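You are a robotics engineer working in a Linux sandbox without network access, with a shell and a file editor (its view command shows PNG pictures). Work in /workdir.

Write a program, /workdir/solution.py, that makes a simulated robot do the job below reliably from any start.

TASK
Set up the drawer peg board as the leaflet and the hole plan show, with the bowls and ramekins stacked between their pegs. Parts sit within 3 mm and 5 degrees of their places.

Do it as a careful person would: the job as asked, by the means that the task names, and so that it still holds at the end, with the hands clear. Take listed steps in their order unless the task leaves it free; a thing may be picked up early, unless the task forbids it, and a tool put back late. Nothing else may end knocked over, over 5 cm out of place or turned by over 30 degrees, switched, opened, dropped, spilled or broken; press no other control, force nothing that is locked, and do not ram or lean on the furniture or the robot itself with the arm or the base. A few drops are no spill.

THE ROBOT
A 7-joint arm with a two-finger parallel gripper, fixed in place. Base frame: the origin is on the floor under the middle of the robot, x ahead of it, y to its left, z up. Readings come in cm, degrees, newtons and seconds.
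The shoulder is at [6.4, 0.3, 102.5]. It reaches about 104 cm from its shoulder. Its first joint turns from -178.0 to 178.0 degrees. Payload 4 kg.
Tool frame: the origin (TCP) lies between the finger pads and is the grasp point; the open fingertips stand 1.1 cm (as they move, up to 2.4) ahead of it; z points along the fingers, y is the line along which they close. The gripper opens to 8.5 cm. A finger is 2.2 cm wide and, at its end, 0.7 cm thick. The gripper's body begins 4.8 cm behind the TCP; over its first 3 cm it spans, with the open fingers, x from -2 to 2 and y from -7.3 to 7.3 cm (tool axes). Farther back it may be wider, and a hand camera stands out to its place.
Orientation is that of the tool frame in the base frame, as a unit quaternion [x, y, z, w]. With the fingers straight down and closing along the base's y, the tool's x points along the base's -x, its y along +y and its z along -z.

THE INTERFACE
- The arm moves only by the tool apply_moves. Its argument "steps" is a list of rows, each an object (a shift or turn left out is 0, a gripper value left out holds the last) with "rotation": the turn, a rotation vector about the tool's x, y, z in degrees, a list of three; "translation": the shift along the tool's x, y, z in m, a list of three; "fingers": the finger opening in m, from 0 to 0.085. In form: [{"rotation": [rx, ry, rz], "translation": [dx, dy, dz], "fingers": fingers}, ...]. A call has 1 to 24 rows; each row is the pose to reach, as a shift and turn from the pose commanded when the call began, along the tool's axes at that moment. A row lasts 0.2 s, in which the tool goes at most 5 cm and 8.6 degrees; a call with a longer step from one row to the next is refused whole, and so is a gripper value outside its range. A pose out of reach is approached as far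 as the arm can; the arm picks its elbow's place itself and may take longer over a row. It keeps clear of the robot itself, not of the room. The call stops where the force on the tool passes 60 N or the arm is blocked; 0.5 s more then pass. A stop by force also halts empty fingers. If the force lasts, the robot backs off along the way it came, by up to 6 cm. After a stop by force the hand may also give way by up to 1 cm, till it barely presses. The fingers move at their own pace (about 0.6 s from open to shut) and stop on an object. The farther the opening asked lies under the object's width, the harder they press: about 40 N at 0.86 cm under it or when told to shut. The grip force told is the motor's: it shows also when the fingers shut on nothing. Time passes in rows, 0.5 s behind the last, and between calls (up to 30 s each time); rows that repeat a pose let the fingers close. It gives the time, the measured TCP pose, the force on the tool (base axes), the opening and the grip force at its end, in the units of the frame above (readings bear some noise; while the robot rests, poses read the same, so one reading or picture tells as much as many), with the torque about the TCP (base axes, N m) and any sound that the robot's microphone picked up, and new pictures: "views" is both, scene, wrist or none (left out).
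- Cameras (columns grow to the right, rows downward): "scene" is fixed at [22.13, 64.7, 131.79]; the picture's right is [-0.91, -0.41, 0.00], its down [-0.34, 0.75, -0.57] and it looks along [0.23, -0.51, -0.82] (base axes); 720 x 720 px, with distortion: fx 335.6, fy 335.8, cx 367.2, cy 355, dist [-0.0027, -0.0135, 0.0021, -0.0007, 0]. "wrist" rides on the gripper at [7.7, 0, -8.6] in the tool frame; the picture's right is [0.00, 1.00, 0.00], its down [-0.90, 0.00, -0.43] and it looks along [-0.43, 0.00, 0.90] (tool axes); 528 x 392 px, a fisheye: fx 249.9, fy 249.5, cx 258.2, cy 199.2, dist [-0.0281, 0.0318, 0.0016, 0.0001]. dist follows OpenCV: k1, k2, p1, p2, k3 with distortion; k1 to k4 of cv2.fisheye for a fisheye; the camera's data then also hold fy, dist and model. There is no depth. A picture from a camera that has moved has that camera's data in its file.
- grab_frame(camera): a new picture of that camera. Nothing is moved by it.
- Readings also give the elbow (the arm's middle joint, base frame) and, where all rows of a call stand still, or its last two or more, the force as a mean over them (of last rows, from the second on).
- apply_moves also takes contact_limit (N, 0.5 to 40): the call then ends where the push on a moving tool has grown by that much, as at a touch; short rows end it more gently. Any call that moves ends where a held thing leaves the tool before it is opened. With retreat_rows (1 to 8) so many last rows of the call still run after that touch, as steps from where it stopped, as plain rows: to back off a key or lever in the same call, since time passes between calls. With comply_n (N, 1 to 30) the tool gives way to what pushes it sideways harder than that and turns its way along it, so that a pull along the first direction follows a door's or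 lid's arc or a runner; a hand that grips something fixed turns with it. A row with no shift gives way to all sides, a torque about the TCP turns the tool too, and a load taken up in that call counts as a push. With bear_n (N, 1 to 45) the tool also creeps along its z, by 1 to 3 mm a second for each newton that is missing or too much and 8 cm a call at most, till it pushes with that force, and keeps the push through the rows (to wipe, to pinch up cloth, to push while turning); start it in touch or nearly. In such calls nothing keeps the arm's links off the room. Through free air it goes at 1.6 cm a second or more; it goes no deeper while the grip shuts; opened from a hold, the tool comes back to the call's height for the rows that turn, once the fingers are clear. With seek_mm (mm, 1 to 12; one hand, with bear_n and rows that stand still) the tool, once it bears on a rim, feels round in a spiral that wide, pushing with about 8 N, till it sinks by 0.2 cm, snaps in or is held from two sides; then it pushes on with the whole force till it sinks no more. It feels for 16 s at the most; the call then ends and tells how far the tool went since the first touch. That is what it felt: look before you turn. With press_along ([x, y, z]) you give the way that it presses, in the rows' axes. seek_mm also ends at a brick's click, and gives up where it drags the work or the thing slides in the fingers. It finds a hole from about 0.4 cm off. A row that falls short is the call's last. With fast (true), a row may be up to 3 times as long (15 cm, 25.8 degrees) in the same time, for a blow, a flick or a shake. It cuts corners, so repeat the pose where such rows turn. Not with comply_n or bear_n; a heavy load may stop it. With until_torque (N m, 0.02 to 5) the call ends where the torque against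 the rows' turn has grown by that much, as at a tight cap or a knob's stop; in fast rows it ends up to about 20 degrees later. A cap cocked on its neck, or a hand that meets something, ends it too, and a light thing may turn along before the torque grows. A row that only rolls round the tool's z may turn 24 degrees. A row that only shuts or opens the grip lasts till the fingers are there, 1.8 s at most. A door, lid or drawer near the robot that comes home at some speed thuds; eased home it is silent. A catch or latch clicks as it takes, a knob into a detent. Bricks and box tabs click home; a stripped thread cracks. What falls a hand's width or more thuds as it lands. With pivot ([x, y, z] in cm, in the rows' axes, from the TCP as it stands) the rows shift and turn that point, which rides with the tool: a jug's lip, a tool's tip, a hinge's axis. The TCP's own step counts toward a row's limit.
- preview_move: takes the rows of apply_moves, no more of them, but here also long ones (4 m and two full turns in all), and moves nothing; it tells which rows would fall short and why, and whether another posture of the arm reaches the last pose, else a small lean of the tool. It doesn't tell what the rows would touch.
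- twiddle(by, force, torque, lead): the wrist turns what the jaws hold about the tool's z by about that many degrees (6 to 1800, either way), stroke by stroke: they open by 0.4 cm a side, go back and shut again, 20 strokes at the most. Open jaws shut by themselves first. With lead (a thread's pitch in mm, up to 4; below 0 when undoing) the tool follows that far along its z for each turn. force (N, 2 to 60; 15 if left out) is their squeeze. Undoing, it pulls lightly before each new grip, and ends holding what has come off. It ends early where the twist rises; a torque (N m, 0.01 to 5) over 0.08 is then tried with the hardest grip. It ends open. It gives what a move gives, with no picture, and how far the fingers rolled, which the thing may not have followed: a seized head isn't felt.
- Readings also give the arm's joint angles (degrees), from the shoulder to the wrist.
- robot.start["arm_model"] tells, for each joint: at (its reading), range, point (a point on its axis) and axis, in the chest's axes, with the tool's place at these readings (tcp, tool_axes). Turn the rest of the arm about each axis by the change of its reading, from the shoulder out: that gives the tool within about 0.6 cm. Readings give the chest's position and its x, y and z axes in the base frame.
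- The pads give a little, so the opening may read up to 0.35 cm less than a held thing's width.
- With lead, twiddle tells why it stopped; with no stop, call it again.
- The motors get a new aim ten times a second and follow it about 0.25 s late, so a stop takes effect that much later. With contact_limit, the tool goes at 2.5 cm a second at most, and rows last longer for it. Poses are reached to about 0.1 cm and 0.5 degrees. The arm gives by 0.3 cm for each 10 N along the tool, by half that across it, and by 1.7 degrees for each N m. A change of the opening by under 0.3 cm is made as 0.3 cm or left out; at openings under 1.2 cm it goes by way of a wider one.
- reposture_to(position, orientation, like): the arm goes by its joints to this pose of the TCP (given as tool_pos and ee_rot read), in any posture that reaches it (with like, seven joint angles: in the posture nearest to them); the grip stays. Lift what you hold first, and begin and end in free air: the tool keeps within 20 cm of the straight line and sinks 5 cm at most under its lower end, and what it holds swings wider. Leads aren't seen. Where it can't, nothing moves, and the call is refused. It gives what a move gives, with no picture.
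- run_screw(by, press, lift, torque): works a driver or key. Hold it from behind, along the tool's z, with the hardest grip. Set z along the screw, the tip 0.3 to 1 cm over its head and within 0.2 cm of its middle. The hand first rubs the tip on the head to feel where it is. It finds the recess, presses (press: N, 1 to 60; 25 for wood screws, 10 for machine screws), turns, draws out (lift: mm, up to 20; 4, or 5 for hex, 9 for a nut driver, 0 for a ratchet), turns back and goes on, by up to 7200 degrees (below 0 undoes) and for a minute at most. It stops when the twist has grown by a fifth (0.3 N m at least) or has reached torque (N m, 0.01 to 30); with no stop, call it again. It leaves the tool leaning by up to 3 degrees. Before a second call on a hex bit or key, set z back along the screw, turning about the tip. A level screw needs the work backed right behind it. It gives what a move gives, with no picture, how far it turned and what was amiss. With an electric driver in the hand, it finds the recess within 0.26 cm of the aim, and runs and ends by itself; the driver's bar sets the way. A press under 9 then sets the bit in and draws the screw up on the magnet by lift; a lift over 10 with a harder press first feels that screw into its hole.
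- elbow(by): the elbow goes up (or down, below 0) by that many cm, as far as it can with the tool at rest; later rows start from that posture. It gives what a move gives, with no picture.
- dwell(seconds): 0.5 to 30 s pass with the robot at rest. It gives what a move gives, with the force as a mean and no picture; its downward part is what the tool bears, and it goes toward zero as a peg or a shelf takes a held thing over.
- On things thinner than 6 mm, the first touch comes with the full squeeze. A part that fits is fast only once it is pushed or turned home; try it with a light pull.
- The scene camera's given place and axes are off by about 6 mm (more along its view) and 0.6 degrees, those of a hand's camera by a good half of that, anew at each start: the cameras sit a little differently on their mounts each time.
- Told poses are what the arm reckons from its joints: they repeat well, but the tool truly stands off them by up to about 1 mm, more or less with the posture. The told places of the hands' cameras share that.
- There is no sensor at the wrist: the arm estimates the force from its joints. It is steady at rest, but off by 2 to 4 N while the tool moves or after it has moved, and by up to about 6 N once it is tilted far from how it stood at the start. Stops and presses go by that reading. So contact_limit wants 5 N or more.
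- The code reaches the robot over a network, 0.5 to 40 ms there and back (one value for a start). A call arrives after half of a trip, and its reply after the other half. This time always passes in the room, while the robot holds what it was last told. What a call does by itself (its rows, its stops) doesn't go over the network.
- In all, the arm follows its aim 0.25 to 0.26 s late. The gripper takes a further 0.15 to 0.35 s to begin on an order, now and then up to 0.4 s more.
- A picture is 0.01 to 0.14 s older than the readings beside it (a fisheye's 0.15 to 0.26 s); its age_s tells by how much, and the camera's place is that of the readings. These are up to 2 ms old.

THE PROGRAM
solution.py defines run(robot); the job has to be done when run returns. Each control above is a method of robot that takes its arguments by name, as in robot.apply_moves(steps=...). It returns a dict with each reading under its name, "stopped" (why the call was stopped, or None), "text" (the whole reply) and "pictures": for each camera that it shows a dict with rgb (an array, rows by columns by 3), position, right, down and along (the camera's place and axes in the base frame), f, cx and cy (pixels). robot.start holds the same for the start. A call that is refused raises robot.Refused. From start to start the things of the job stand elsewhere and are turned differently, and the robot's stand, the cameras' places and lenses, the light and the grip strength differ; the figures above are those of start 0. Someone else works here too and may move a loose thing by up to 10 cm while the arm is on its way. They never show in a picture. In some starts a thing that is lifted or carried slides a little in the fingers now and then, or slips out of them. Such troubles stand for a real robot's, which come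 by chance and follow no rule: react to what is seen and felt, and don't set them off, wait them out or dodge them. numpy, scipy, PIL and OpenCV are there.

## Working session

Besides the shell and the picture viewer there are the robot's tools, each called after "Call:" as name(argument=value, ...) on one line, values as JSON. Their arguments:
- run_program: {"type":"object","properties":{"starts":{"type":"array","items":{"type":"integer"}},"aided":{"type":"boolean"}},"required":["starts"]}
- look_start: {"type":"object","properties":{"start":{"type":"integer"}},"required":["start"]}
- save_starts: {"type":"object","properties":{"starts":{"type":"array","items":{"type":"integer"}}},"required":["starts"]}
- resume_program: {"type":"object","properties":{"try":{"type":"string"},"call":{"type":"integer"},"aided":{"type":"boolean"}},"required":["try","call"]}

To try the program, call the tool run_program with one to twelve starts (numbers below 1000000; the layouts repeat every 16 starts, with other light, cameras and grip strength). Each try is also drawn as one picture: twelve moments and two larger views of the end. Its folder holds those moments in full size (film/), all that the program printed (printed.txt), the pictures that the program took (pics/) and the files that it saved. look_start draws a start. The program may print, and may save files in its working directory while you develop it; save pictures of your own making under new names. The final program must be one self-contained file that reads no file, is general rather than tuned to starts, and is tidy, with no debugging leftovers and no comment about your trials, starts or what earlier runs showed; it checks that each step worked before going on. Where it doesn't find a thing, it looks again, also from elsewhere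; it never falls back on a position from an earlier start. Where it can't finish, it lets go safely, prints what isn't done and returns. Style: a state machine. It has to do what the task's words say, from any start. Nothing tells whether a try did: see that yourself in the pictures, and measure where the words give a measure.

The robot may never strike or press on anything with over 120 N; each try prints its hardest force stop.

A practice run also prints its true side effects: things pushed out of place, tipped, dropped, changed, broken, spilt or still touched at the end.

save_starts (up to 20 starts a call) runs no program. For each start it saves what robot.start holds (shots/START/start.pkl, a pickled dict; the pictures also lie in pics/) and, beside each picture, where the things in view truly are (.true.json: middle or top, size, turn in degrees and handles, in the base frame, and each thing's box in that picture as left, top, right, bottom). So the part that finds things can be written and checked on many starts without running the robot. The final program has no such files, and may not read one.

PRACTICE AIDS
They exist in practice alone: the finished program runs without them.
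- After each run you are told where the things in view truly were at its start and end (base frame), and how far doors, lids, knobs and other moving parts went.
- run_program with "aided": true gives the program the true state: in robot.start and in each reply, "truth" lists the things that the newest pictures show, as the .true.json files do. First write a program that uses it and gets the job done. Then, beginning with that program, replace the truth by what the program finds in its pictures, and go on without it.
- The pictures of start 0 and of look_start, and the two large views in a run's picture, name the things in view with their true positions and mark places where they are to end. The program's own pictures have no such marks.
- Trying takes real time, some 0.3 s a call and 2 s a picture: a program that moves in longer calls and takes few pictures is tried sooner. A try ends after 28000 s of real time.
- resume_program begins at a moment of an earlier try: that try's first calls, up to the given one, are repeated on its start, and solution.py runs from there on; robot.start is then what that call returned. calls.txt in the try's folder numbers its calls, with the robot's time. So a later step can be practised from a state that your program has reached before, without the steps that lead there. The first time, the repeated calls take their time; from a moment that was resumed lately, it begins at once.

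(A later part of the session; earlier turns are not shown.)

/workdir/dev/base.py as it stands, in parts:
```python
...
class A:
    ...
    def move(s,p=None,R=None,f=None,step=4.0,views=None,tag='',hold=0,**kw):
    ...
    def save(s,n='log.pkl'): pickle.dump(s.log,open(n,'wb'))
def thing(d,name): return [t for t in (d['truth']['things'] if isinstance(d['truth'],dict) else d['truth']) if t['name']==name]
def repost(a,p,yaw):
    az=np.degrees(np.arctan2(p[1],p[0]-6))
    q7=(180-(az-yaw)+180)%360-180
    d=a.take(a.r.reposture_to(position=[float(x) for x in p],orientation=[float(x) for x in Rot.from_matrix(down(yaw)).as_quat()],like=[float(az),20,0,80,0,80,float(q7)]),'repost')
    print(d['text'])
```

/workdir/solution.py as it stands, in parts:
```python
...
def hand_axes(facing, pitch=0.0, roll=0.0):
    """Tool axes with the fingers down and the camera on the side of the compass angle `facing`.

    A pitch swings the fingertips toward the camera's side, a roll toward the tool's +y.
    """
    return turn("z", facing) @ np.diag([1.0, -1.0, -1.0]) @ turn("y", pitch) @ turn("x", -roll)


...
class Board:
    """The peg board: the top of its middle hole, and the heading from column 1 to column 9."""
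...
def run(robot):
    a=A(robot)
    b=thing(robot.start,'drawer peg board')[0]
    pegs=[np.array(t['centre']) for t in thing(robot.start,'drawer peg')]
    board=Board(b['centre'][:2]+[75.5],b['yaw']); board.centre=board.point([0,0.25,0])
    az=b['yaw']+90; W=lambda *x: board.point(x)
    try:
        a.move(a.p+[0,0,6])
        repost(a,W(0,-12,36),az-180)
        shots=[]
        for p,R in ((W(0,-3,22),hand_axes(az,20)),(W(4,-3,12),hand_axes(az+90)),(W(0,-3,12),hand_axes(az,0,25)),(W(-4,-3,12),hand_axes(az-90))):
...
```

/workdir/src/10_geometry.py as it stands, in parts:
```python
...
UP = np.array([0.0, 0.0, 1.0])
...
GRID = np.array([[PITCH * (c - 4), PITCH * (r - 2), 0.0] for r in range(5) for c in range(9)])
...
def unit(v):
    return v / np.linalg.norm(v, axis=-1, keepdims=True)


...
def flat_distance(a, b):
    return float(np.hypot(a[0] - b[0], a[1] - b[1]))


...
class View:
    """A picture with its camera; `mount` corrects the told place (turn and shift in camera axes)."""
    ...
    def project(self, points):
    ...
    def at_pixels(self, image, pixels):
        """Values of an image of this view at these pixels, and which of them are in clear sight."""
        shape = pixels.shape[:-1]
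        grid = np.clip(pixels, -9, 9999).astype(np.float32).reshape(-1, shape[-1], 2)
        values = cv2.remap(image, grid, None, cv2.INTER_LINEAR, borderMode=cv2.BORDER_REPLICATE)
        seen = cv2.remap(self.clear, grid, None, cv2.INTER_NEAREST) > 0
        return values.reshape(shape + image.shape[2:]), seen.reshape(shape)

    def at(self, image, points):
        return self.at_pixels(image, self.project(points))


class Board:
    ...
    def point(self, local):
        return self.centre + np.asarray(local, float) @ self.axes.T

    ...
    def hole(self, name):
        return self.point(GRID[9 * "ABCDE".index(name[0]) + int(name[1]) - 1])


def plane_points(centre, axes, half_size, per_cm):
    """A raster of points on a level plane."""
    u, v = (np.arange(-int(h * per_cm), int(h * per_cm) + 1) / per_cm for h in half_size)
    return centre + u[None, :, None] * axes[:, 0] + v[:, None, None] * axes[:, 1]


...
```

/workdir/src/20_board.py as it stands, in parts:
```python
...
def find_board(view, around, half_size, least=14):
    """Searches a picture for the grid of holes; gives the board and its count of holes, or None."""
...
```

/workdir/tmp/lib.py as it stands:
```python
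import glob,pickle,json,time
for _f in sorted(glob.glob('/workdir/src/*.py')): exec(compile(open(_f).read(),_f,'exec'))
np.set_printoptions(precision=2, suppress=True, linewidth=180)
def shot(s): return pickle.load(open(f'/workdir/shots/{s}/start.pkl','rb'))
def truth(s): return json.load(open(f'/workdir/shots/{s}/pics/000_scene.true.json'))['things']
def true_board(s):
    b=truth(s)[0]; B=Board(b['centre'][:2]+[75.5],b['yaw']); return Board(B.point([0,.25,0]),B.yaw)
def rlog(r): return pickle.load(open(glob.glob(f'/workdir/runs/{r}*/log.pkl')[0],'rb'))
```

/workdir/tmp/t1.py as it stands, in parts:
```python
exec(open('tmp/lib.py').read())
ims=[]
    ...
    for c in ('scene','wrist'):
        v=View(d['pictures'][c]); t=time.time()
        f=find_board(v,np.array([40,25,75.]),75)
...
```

View /workdir/tmp/s.png

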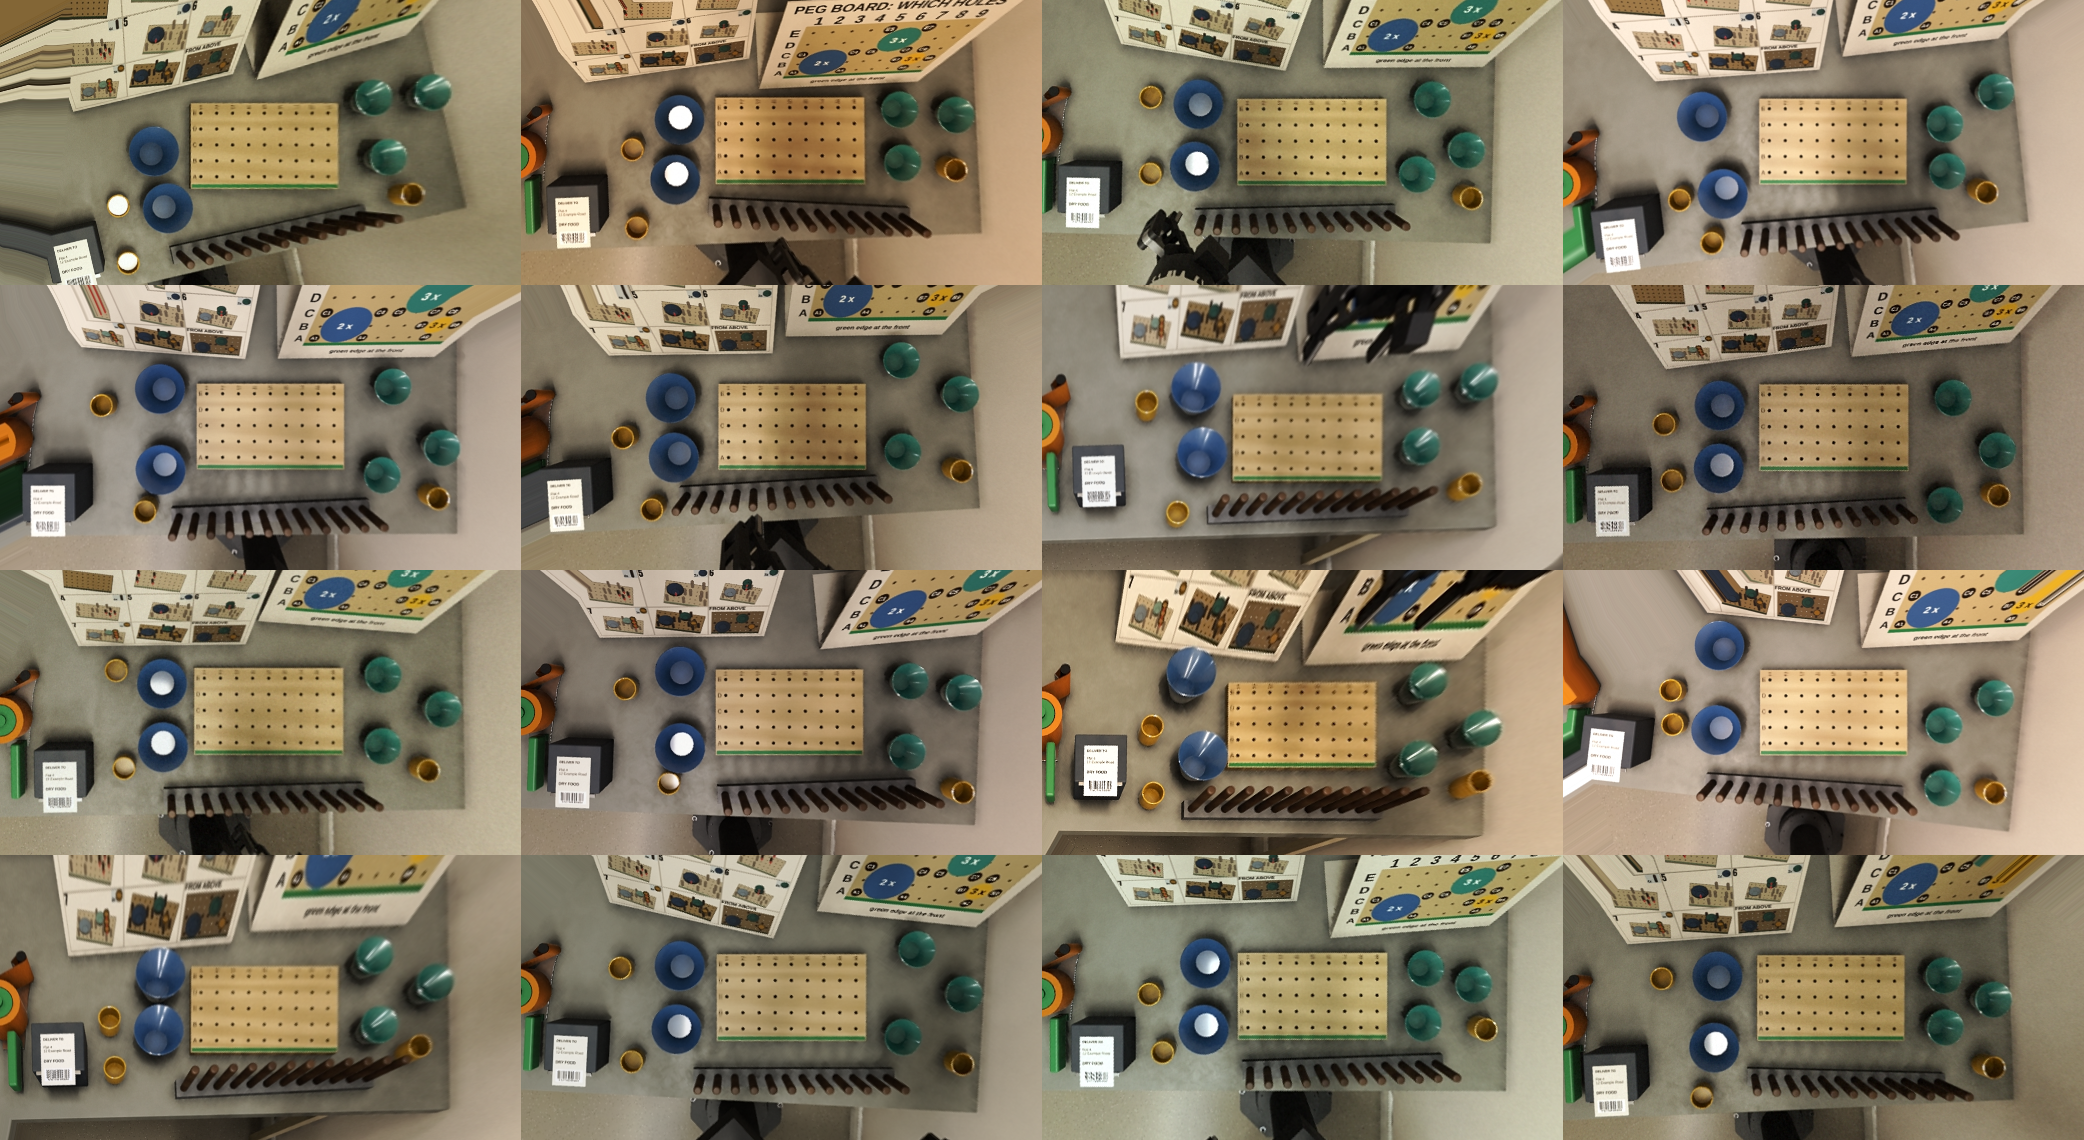

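```bash
cd /workdir; cat > src/30_colour.py <<'E'


def table_grey(view, board):
    """The colour of the bare table round the board, which serves as this camera's neutral."""
    local = plane_points(np.array([0.0, -0.25, -1.5]), np.eye(3), (23.0, 15.0), 2).reshape(-1, 3)
    local = local[(np.abs(local[:, 0]) > 20.5) | (np.abs(local[:, 1]) > 13.0)]
    colours, seen = view.at(view.rgb, board.point(local))
    colours = colours[seen & (colours.min(1) > 30) & (colours.max(1) < 250)]
    tint = np.median(colours / colours[:, 1:2], axis=0)
    return tint / tint.mean()
E
cat > tmp/t2.py <<'E'
exec(open('tmp/lib.py').read())
can=np.full((900,1800,3),255,np.uint8)
def put(col,c,off):
    col=col.reshape(-1,3)
    x=np.log((col[:,0]+4)/(col[:,1]+4)); y=np.log((col[:,2]+4)/(col[:,1]+4))
    for a,b in zip(x,y): cv2.circle(can,(int(off+550+a*300),int(300-b*300)),1,c,-1)
for s in range(16):
    d=shot(s); T=truth(s)
    for c,off in (('scene',0),('wrist',900)):
        v=View(d['pictures'][c]); b,_=find_board(v,np.array([40,25,75.]),75); g=table_grey(v,b); print(s,c,g,end='  ')
        sh=b.centre-true_board(s).centre
        im=cv2.GaussianBlur(v.rgb,(0,0),0.7)/g.astype(np.float32)
        def S(p):
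            q,seen=v.at(im,p); return q[seen&(q.max(-1)>28)]
        put(S(b.point(GRID[:8]+[2,6,0])),(0,200,200),off)
        put(S(b.point(GRID[:8]+[2,-2.3,0])),(0,255,0),off)
        put(S(b.point(GRID[:8]+[2,-5,-1.5])),(128,128,128),off)
        an=np.linspace(0,6.28,12); C=np.column_stack([np.cos(an),np.sin(an),0*an])
        for t in T[1:]:
            p=np.array(t['centre'])+sh
            if 'peg' in t['name']: put(S(p+np.outer([-1,1,3],UP)),(0,0,120),off)
            elif 'blue' in t['name']: put(S(p+[0,0,2.6]+C*4.8),(255,0,0),off)
            else: put(S(p+[0,0,2]+C*3.4),(150,150,0),off)
        px=im.reshape(-1,3)[::7]; px=px[(px[:,2]<0.36*px[:,0])&(px[:,0]>70)][:80]; put(px,(0,120,255),off)
    print()
for off in (0,900):
  for k in np.arange(-1.5,1.6,.5):
    cv2.line(can,(int(off+550+k*300),0),(int(off+550+k*300),900),(200,200,200) if k else (0,0,0)); cv2.line(can,(off,int(300-k*300)),(off+900,int(300-k*300)),(200,200,200) if k else (0,0,0))
cv2.imwrite('tmp/s.png',can)
E
python3 tmp/t2.py
```

```text
0 scene [1.11 1.06 0.83]  0 wrist [1.09 1.05 0.86]  
1 scene [1.21 1.02 0.77]  1 wrist [1.2  1.02 0.79]  
2 scene [1.09 1.06 0.86]  2 wrist [1.12 1.05 0.82]  
3 scene [1.1  1.02 0.88]  3 wrist [1.12 1.02 0.87]  
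4 scene [1.07 1.01 0.91]  4 wrist [1.07 1.01 0.91]  
5 scene [1.12 1.03 0.86]  5 wrist [1.14 1.03 0.83]  
6 scene [1.09 1.02 0.89]  6 wrist [1.1  1.03 0.87]  
7 scene [1.12 1.02 0.86]  7 wrist [1.17 1.   0.83]  
8 scene [1.1  1.05 0.85]  8 wrist [1.1  1.04 0.86]  
9 scene [1.1  1.01 0.9 ]  9 wrist [1.12 1.   0.88]  
10 scene [1.17 1.03 0.8 ]  10 wrist [1.16 1.04 0.8 ]  
11 scene [1.12 1.01 0.87]  11 wrist [1.11 1.01 0.87]  
12 scene [1.1  1.04 0.87]  12 wrist [1.09 1.04 0.87]  
13 scene [1.07 1.04 0.89]  13 wrist [1.04 1.05 0.91]  
14 scene [1.04 1.06 0.9 ]  14 wrist [1.13 1.04 0.83]  
15 scene [1.09 1.05 0.86]  15 wrist [1.12 1.04 0.84]  
```

View /workdir/tmp/s.png

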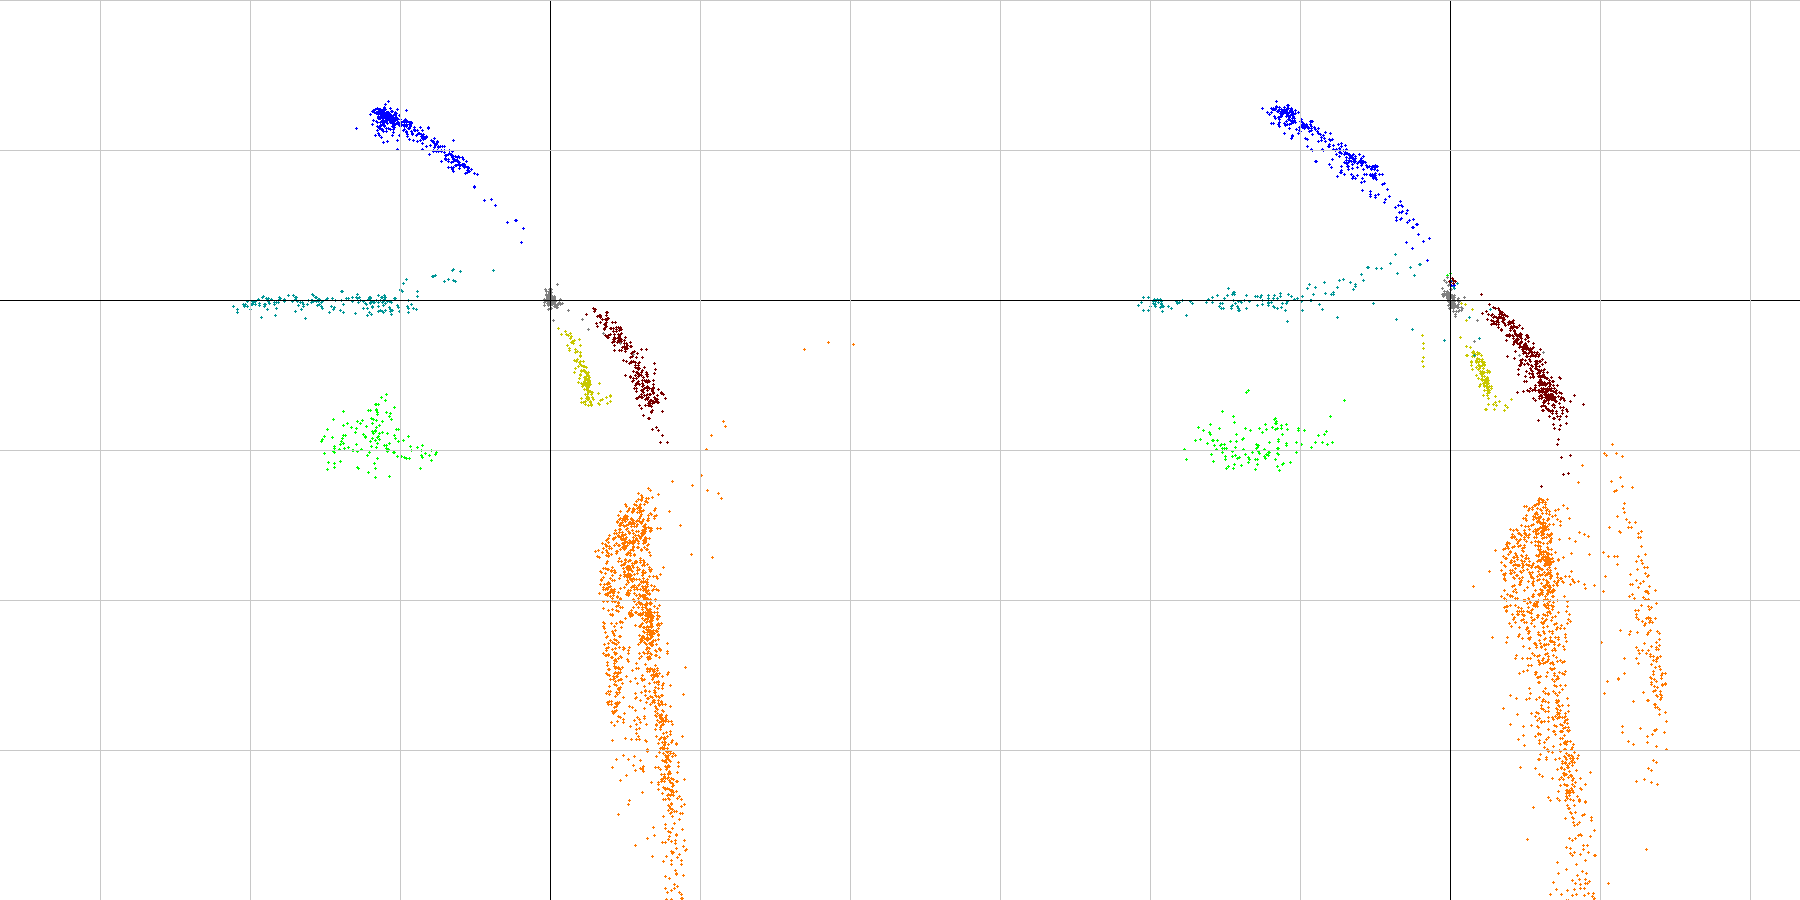

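```bash
cd /workdir; cat >> src/30_colour.py <<'E'


def ramp(x, low, high):
    return np.clip((x - low) / (high - low), 0.0, 1.0)


def paint(view, grey):
    """Gives the view a soft mask and a strength image for each kind of part."""
    view.even = cv2.GaussianBlur(view.rgb, (0, 0), 0.6) / grey.astype(np.float32)
    r, g, b = cv2.split(view.even)
    soft = cv2.GaussianBlur(view.even, (0, 0), 0.7) + 4.0
    x, y = np.log(soft[..., 0] / soft[..., 1]), np.log(soft[..., 2] / soft[..., 1])
    lit = ramp(soft.max(2), 20, 32)
    view.mask = {
        "blue": lit * ramp(y, 0.14, 0.26) * ramp(-x, 0.0, 0.08),
        "teal": lit * ramp(-x, 0.14, 0.28) * ramp(y, -0.26, -0.16) * ramp(-y - 0.4 * x, -0.1, 0.0),
        "ramekin": lit * ramp(-y, 0.45, 0.62) * ramp(x, 0.03, 0.1) * ramp(-x - 0.12 * y, -0.36, -0.3),
        "peg": lit * ramp(x + 0.35 * y, 0.06, 0.13) * ramp(y, -0.68, -0.54) * ramp(-x, -0.62, -0.5),
        "paper": ramp(-np.hypot(x - 0.02, y + 0.02), -0.16, -0.1) * lit,
    }
    view.strength = {"blue": b - r, "teal": g - r, "ramekin": r - b}
    return view
E
cat > src/40_dishes.py <<'E'


class Kind:
    """The shape of one kind of dish."""

    def __init__(self, name, radius, foot_radius, height):
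        self.name, self.radius, self.foot_radius, self.height = name, radius, foot_radius, height


BLUE = Kind("blue", 5.9, 2.9, 5.2)
TEAL = Kind("teal", 4.4, 2.2, 4.0)
RAMEKIN = Kind("ramekin", 2.8, 2.7, 3.6)


def ring_kernel(inner, outer, per_cm):
    reach = np.hypot(*(np.indices((2 * int(outer * per_cm) + 3,) * 2) - int(outer * per_cm) - 1)) / per_cm
    kernel = ((reach >= inner) & (reach <= outer)).astype(np.float32)
    return kernel / kernel.sum()


def across(normal):
    """Two unit vectors square to the normal and to each other."""
    a = unit(np.cross(normal, [1.0, 0.0, 0.0] if abs(normal[0]) < 0.8 else [0.0, 1.0, 0.0]))
    return a, np.cross(normal, a)


def circle(normal, count):
    a, b = across(normal)
    angle = np.arange(count) * 2 * np.pi / count
    return np.outer(np.cos(angle), a) + np.outer(np.sin(angle), b)


def rim_candidates(view, kind, centre, axes, half_size):
    """Places, level with `centre`, where a ring of the kind's colour and size shows; best first."""
    points = plane_points(centre, axes, np.add(half_size, kind.radius), 4)
    mask, seen = view.at(view.mask[kind.name], points)
    seen = seen.astype(np.float32)

    def mean_over(inner, outer):
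        kernel = ring_kernel(inner, outer, 4)
        share = cv2.filter2D(seen, -1, kernel, borderType=cv2.BORDER_CONSTANT)
        return cv2.filter2D(mask * seen, -1, kernel, borderType=cv2.BORDER_CONSTANT) / np.maximum(share, 0.55)

    score = mean_over(kind.radius - 0.8, kind.radius - 0.15) - mean_over(kind.radius + 0.25, kind.radius + 1.0)
    peak = (score >= cv2.dilate(score, np.ones((15, 15), np.uint8))) & (score > 0.35)
    return points[peak][np.argsort(-score[peak])]


class Rim:
    """A dish's rim as measured: its middle, its normal, and how much of it was seen to fit."""

    def __init__(self, centre, normal=UP, share=0.0, support=0.0, misfit=9.0):
        self.centre, self.normal = np.array(centre, float), np.array(normal, float)
        self.share, self.support, self.misfit = share, support, misfit

    def lean(self):
        return float(np.degrees(np.arccos(np.clip(self.normal[2], -1, 1))))


def peak_place(response):
    """The exact place of the highest value in each row."""
    best = response[:, 1:-1].argmax(1) + 1
    rows = np.arange(len(response))
    left, top, right = (response[rows, best + k] for k in (-1, 0, 1))
    return best + np.clip(0.5 * (left - right) / np.minimum(left - 2 * top + right, -1e-6), -0.5, 0.5), top


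def rim_points(view, kind, rim, search):
    """Points, in the rim's supposed plane, through which the camera sees the rim; and how many could show."""
    step = max(0.025, 0.35 * np.linalg.norm(rim.centre - view.place) / view.focal[0])
    ridge = kind is RAMEKIN
    radius = kind.radius - (0.15 if ridge else 0.0)
    margin = max(4, int(0.3 / step))
    count = int(search / step) + margin
    radii = radius + step * np.arange(-count, count + 1)
    spokes = circle(rim.normal, 120)
    pixels = view.project(rim.centre + spokes[:, None] * radii[:, None])
    strength, seen = view.at_pixels(view.strength[kind.name], pixels)
    mask, _ = view.at_pixels(view.mask[kind.name], pixels)
    size = len(radii) - 2 * margin

    def shifted(values, by):
        return values[:, margin + by:margin + by + size]

    if ridge:
        strength = cv2.GaussianBlur(strength, (0, 0), sigmaX=0.06 / step, sigmaY=0.01)
        sides = np.stack([shifted(strength, -margin), shifted(strength, margin)])
        response = (shifted(strength, 0) - sides.max(0)) * shifted(mask, 0)
    else:
        response = (shifted(strength, -2) - shifted(strength, 2)) * shifted(mask, -4) * (1.2 - shifted(mask, 4))
    place, height = peak_place(response)
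    visible = seen[:, count - margin:count + margin + 1].all(1)
    keep = visible & (height > 4.0) & seen[np.arange(len(place)), np.round(place).astype(int) + margin]
    found = radii[margin] + step * place
    return (rim.centre + spokes * found[:, None])[keep], radius, visible.sum(), step


def fit_rim(views, kind, rim, freedom=2, searches=(1.0, 0.5, 0.3)):
    """Fits the rim in these views; `freedom` 2 shifts it level, 3 adds its height and 5 its lean."""
    for search in searches:
        traces = [rim_points(view, kind, rim, search) for view in views]
        eyes = np.concatenate([np.tile(view.place, (len(t[0]), 1)) for view, t in zip(views, traces)])
        if len(eyes) < 15:
            return Rim(rim.centre, rim.normal)
        rays = np.concatenate([t[0] for t in traces]) - eyes
        tolerance = np.concatenate([np.full(len(t[0]), max(0.07, 2.5 * t[3])) for t in traces])
        a, b = across(rim.normal)

        def moved(x):
            x = np.concatenate([x, np.zeros(5 - freedom)])
            return rim.centre + x[:3], unit(rim.normal + x[3] * a + x[4] * b)

        def gaps(x):
            centre, normal = moved(x)
            hits = eyes + rays * (((centre - eyes) @ normal) / (rays @ normal))[:, None]
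            return np.concatenate([(np.linalg.norm(hits - centre, axis=1) - traces[0][1]) / tolerance, 0.3 * x])

        x = least_squares(gaps, np.zeros(freedom), loss="soft_l1", f_scale=0.5).x
        fit = least_squares(gaps, x, loss="cauchy", f_scale=0.5)
        fits = np.abs(fit.fun[:-freedom]) < 1
        rim = Rim(*moved(fit.x), fits.sum() / max(1, sum(t[2] for t in traces)), fits.sum() / 120,
                  float(np.median(np.abs(fit.fun[:-freedom]) * tolerance)))
    return rim
E
cat > tmp/t3.py <<'E'
exec(open('tmp/lib.py').read())
# dish sizes from calibrated multi-view
log=rlog('006'); mount=np.array([-0.0076,0.0022,-0.0014,-0.024,-0.137,0.223]); B=true_board(0)
vs={i:View(d['pictures']['wrist'],mount) for i,(t,d) in enumerate(log) if t in('cal','over','hover','lifted')}
g=table_grey(vs[3],B)
for v in vs.values(): paint(v,g)
for kind in (BLUE,TEAL,RAMEKIN):
    R0=kind.radius;H0=kind.height
    cs=rim_candidates(vs[3],kind,B.point([0,0,kind.height-1.5]),B.axes,(60,28))
    cs=np.concatenate([cs,rim_candidates(vs[8],kind,B.point([0,0,kind.height-1.5]),B.axes,(60,28))])
    for c in cs:
        good=[v for v in vs.values() if (lambda r:r.share>0.7 and r.support>0.7)(fit_rim([v],kind,Rim(c),3))]
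        if len(good)<3: print(kind.name,c,'few',len(good)); continue
        out=[]
        for dr in np.arange(-0.2,0.21,0.04):
            kind.radius=R0+dr; r=fit_rim(good,kind,Rim(c),3); out.append((r.misfit,kind.radius,r.centre,r.share))
        kind.radius=R0
        print(kind.name,len(good),min(out,key=lambda o:o[0]))
for s in range(16):
    d=shot(s); v=View(d['pictures']['scene']); b,_=find_board(v,np.array([40,25,75.]),75); paint(v,table_grey(v,b))
    sh=b.centre-true_board(s).centre
    print(s,'E7 %.0f B8 %.0f'%(flat_distance(b.hole('E7')-sh,[6,0]),flat_distance(b.hole('B8')-sh,[6,0])),end=' ')
    for kind in (BLUE,TEAL,RAMEKIN):
        print('|',kind.name,end=' ')
        for c in rim_candidates(v,kind,b.point([0,0,kind.height-1.5]),b.axes,(60,30)):
            r=fit_rim([v],kind,Rim(c)); l=b.local(r.centre)
            print('(%.0f,%.0f d%.0f s%.2f)'%(l[0],l[1],flat_distance(r.centre-sh,[6,0]),r.share),end=' ')
    print()
E
python3 tmp/t3.py | sed 's/np.float64//g; s/array//g; s/np.int64//g'
```

```text
blue 3 (0.030032761924495777, (5.86), ([35.18, 61.13, 79.11]), (0.8361111111111111))
blue 7 (0.02026360927569648, (5.94), ([25.41, 51.42, 78.89]), (0.9801488833746899))
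blue [81.53 46.66 79.2 ] few 0
blue 7 (0.020749734444697854, (5.94), ([25.41, 51.42, 78.89]), (0.9776674937965261))
teal [63.88 12.63 78.  ] few 2
teal [74.11 23.15 78.  ] few 1
teal [82.93 11.86 78.  ] few 1
ramekin 3 (0.037414346492389505, (2.5999999999999996), ([19.5 , 61.56, 76.86]), (0.7444444444444445))
ramekin [59.59  3.46 77.6 ] few 0
ramekin 4 (0.032217191769793985, (2.5999999999999996), ([ 8.89, 52.04, 76.99]), (0.8229166666666666))
ramekin 3 (0.03799596044244602, (2.5999999999999996), ([19.5 , 61.56, 76.86]), (0.7444444444444445))
0 E7 67 B8 55 | blue (-28,-2 d68 s1.00) (-25,-16 d55 s1.00) (14,34 d93 s0.21) | teal (28,-3 d59 s0.89) (24,11 d72 s0.91) (38,12 d78 s0.85) | ramekin (33,-12 d54 s0.22) (-34,-29 d52 s0.79) 
1 E7 61 B8 50 | blue (-27,5 d65 s0.99) (-28,-9 d53 s0.91) | teal (25,8 d65 s1.00) (26,-5 d54 s1.00) (39,6 d70 s1.00) | ramekin (-38,-21 d51 s0.42) (-38,-2 d64 s0.43) (39,-7 d59 s0.31) (28,22 d79 s0.22) (29,18 d76 s0.23) 
2 E7 62 B8 52 | blue (-29,-6 d50 s0.96) (-28,9 d64 s1.00) | teal (25,-8 d55 s1.00) (28,10 d72 s1.00) (36,-2 d67 s0.98) (36,33 d95 s0.28) (39,35 d99 s0.27) | ramekin (-40,11 d70 s0.37) (-39,-8 d53 s0.42) (37,-14 d60 s0.33) (40,27 d93 s0.23) 
3 E7 66 B8 54 | blue (-32,6 d80 s1.00) (-27,-12 d63 s1.00) (17,33 d91 s0.24) | teal (26,4 d63 s1.00) (27,-7 d52 s1.00) (39,12 d73 s1.00) | ramekin (-38,-14 d69 s0.35) (-30,-25 d57 s0.40) (37,-12 d50 s0.35) (41,32 d93 s0.23) 
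4 E7 68 B8 56 | blue (-27,9 d79 s1.00) (-27,-10 d62 s0.98) | teal (26,-12 d52 s1.00) (29,10 d73 s1.00) (41,-5 d63 s1.00) (38,33 d97 s0.28) | ramekin (-41,5 d83 s0.45) (-31,-21 d57 s0.46) (40,-17 d52 s0.28) (40,26 d92 s0.20) (40,23 d89 s0.22) 
5 E7 59 B8 47 | blue (-29,7 d68 s1.00) (-28,-7 d56 s1.00) (12,32 d83 s0.20) (13,29 d80 s0.28) | teal (26,-6 d49 s1.00) (40,8 d68 s1.00) (26,16 d70 s1.00) | ramekin (-42,-3 d68 s0.38) (-34,-20 d51 s0.46) (40,-11 d53 s0.30) (35,33 d88 s0.20) 
6 E7 56 B8 45 | blue (-27,-6 d54 s1.00) (-29,9 d67 s1.00) | teal (26,-4 d48 s0.96) (26,10 d61 s1.00) (39,11 d68 s0.92) | ramekin (-32,-20 d48 s0.36) (-40,6 d72 s0.23) (38,-13 d47 s0.19) 
7 E7 73 B8 61 | blue (-28,5 d80 s1.00) (-28,-10 d67 s1.00) (18,28 d93 s0.25) | teal (39,-6 d66 s1.00) (28,7 d74 s1.00) (26,-19 d49 s1.00) (35,34 d102 s0.25) | ramekin (-42,0 d84 s0.38) (-40,-13 d72 s0.47) (39,-16 d56 s0.38) (40,29 d99 s0.23) 
8 E7 67 B8 56 | blue (-26,-8 d55 s0.99) (-26,7 d69 s1.00) | teal (26,9 d73 s1.00) (26,-8 d58 s1.00) (41,1 d73 s1.00) (31,34 d98 s0.24) | ramekin (38,-14 d60 s0.23) (-37,10 d76 s0.40) (-36,-13 d55 s0.41) (35,28 d94 s0.19) (-63,-3 d82 s0.00) 
9 E7 73 B8 62 | blue (-27,10 d79 s1.00) (-27,-8 d62 s0.99) | teal (27,-10 d62 s1.00) (28,7 d78 s1.00) (41,5 d81 s0.98) (43,33 d108 s0.25) | ramekin (-41,5 d80 s0.42) (41,-20 d61 s0.38) (-30,-17 d56 s0.42) (47,28 d105 s0.18) 
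10 E7 60 B8 49 | blue (-27,-11 d52 s0.93) (-30,9 d70 s0.91) | teal (25,-11 d46 s0.75) (41,-3 d61 s0.76) (28,8 d65 s0.76) | ramekin (-38,-19 d54 s0.36) (-38,-3 d65 s0.32) (39,-16 d50 s0.17) (36,-18 d47 s0.00) (-63,1 d86 s0.00) (43,32 d92 s0.20) (44,29 d90 s0.00) 
11 E7 76 B8 65 | blue (-28,-4 d71 s0.98) (-28,16 d89 s0.97) | teal (26,-3 d69 s0.97) (26,-18 d55 s0.96) (38,3 d80 s0.99) (41,33 d109 s0.58) | ramekin (-40,-3 d77 s0.36) (-40,5 d85 s0.34) (38,-20 d60 s0.29) (46,28 d105 s0.31) (46,24 d103 s0.23) 
12 E7 54 B8 42 | blue (-27,5 d64 s0.90) (-27,-8 d54 s0.81) (13,30 d75 s0.32) (13,36 d81 s0.30) | teal (26,-6 d42 s0.78) (25,11 d58 s0.79) (39,4 d57 s0.81) | ramekin (-38,-17 d57 s0.40) (-39,-4 d65 s0.36) (35,-12 d41 s0.16) 
13 E7 64 B8 53 | blue (-27,7 d64 s1.00) (-28,-7 d51 s1.00) (24,26 d85 s0.30) (21,29 d88 s0.27) | teal (26,-10 d56 s1.00) (30,12 d75 s1.00) (41,1 d73 s1.00) (40,33 d99 s0.28) (42,31 d98 s0.30) | ramekin (-39,-16 d49 s0.46) (-42,7 d69 s0.52) (41,-17 d61 s0.29) (45,24 d94 s0.24) 
14 E7 64 B8 53 | blue (-26,8 d72 s1.00) (-26,-7 d59 s1.00) | teal (26,-6 d54 s1.00) (27,7 d67 s1.00) (38,3 d68 s1.00) | ramekin (-40,0 d73 s0.50) (-37,-14 d60 s0.49) (41,-8 d60 s0.23) (41,25 d88 s0.23) 
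15 E7 74 B8 63 | blue (-28,5 d77 s1.00) (-29,-12 d62 s0.99) | teal (26,-7 d64 s1.00) (26,5 d75 s0.98) (38,-1 d75 s0.98) | ramekin (-42,5 d83 s0.45) (-32,-24 d53 s0.41) (37,-16 d61 s0.12) (39,30 d102 s0.36) 
```

```bash
cd /workdir; sed -i 's/RAMEKIN = Kind("ramekin", 2.8, 2.7, 3.6)/RAMEKIN = Kind("ramekin", 2.6, 2.5, 3.2)/' src/40_dishes.py; python3 tmp/t3.py | sed 's/np.float64//g; s/array//g; s/np.int64//g' | cut -c1-260 | grep -v "^blue\|^teal" | head -8
cat > dev/e3.py <<'E'
def run(robot):
    a=A(robot)
    b=thing(robot.start,'drawer peg board')[0]
    board=Board(b['centre'][:2]+[75.5],b['yaw']); board.centre=board.point([0,0.25,0])
    az=b['yaw']+90; W=lambda *x: board.point(x)
    v=View(robot.start['pictures']['scene']); bb,_=find_board(v,np.array([40,25,75.]),75); paint(v,table_grey(v,bb))
    def L(kind):
        out=[fit_rim([v],kind,Rim(c)) for c in rim_candidates(v,kind,bb.point([0,0,kind.height-1.5]),bb.axes,(50,25))]
        return [r.centre+board.centre-bb.centre for r in out if r.share>0.5]
    ram=sorted(L(RAMEKIN),key=lambda c:board.local(c)[0]); blue=sorted(L(BLUE),key=lambda c:board.local(c)[1]); teal=sorted(L(TEAL),key=lambda c:board.local(c)[1])
    print(ram,blue,teal)
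    try:
        a.move(a.p+[0,0,6])
        repost(a,W(0,-12,36),az-180)
        shots=[]
        for p,R in ((W(0,-3,22),hand_axes(az,20)),(W(4,-3,12),hand_axes(az+90)),(W(0,-3,12),hand_axes(az,0,25)),(W(-4,-3,12),hand_axes(az-90)),(W(0,-3,14),hand_axes(az,0,-25))):
            shots.append(a.move(p,R,hold=4,views='wrist',tag='cal')['pictures']['wrist'])
        a.move(W(0,-17,28),hand_axes(az,10),hold=4,views='wrist',tag='rack')
        a.move(W(-30,-10,26),hand_axes(az,20),hold=4,views='wrist',tag='left')
        a.move(W(30,-10,26),hand_axes(az,20),hold=4,views='wrist',tag='right')
        t=teal[0]
        a.move(t+[0,0,12],hand_axes(az,0),hold=4,views='wrist',tag='teal')
        # teal rim pinch
        for name,c,kind,tilt in (('teal',t,TEAL,30),('blue',blue[0],BLUE,30)):
            out=board.axes[:,0]*(1 if name=='teal' else -1)
            a.move([*a.p[:2],97]); a.move([*c[:2],97],hand_axes(az,0))
            d=a.move(c+[0,0,6],hand_axes(az,10),hold=4,views='wrist',tag=name)
            for k in (-1,1):
                a.move(c+[0,0,12]+board.axes[:,0]*k*0,hand_axes(az,0,k*35),hold=4,views='wrist',tag=name)
        c=ram[0]
        a.move([*a.p[:2],97]); a.move([*c[:2],97],hand_axes(az,0))
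        a.move(c+[0,0,5],hand_axes(az,10),hold=4,views='wrist',tag='ram')
        a.move(c+[0,0,5],hand_axes(az+60,0),hold=4,views='wrist',tag='ram')
        a.move(c+[0,0,5],hand_axes(az,0),hold=4,views='wrist',tag='ram')
        a.move(c+[0,0,0.6],hand_axes(az,0),hold=4,tag='down')
        a.move(f=0,hold=3,views='wrist',tag='shut')
        a.move(a.p+[0,0,18],hold=3,views='wrist',tag='lift')
        sc=np.array(robot.start['pictures']['scene']['position'])
        a.move(W(-22,-8,36),hand_axes(az,45),hold=3,views='scene',tag='show')
        a.move(W(-22,-8,36),hand_axes(az,75),hold=3,views='scene',tag='show')
        a.move(c+[0,0,18],hand_axes(az,0))
        a.move(c+[0,0,0.6],hand_axes(az,0),hold=3)
        a.move(f=8.5,hold=3)
        a.move(c+[0,0,18],hand_axes(az,0))
    finally:
        a.save()
E
cat dev/base.py src/*.py dev/e3.py > solution.py
```

```text
ramekin 3 (0.029740959609253274, (2.56), ([19.52, 61.41, 77.07]), (0.7833333333333333))
ramekin [59.48  4.58 77.2 ] few 0
ramekin 5 (0.028760678169402976, (2.56), ([ 8.96, 51.99, 77.13]), (0.8016666666666666))
ramekin 3 (0.029346864780682495, (2.56), ([19.52, 61.41, 77.07]), (0.7833333333333333))
0 E7 67 B8 55 | blue (-28,-2 d68 s1.00) (-25,-16 d55 s1.00) (14,34 d93 s0.21) | teal (28,-3 d59 s0.89) (24,11 d72 s0.91) (38,12 d78 s0.85) | ramekin (32,-12 d53 s0.00) (35,-13 d54 s0.30) 
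1 E7 61 B8 50 | blue (-27,5 d65 s0.99) (-28,-9 d53 s0.91) | teal (25,8 d65 s1.00) (26,-5 d54 s1.00) (39,6 d70 s1.00) | ramekin (-38,-21 d50 s0.77) (39,-7 d59 s0.49) (-39,-2 d65 s0.83) (29,18 d76 s0.25) 
2 E7 62 B8 52 | blue (-29,-6 d50 s0.96) (-28,9 d64 s1.00) | teal (25,-8 d55 s1.00) (28,10 d72 s1.00) (36,-2 d67 s0.98) (36,33 d95 s0.28) (39,35 d99 s0.27) | ramekin (-40,11 d70 s0.90) (38,-14 d60 s0.52) (-40,-8 d54 s1.00) (41,27 d93 s0.21) 
3 E7 66 B8 54 | blue (-32,6 d80 s1.00) (-27,-12 d63 s1.00) (17,33 d91 s0.24) | teal (26,4 d63 s1.00) (27,-7 d52 s1.00) (39,12 d73 s1.00) | ramekin (-38,-14 d69 s0.92) (-30,-25 d57 s0.96) (37,-12 d50 s0.60) 
```

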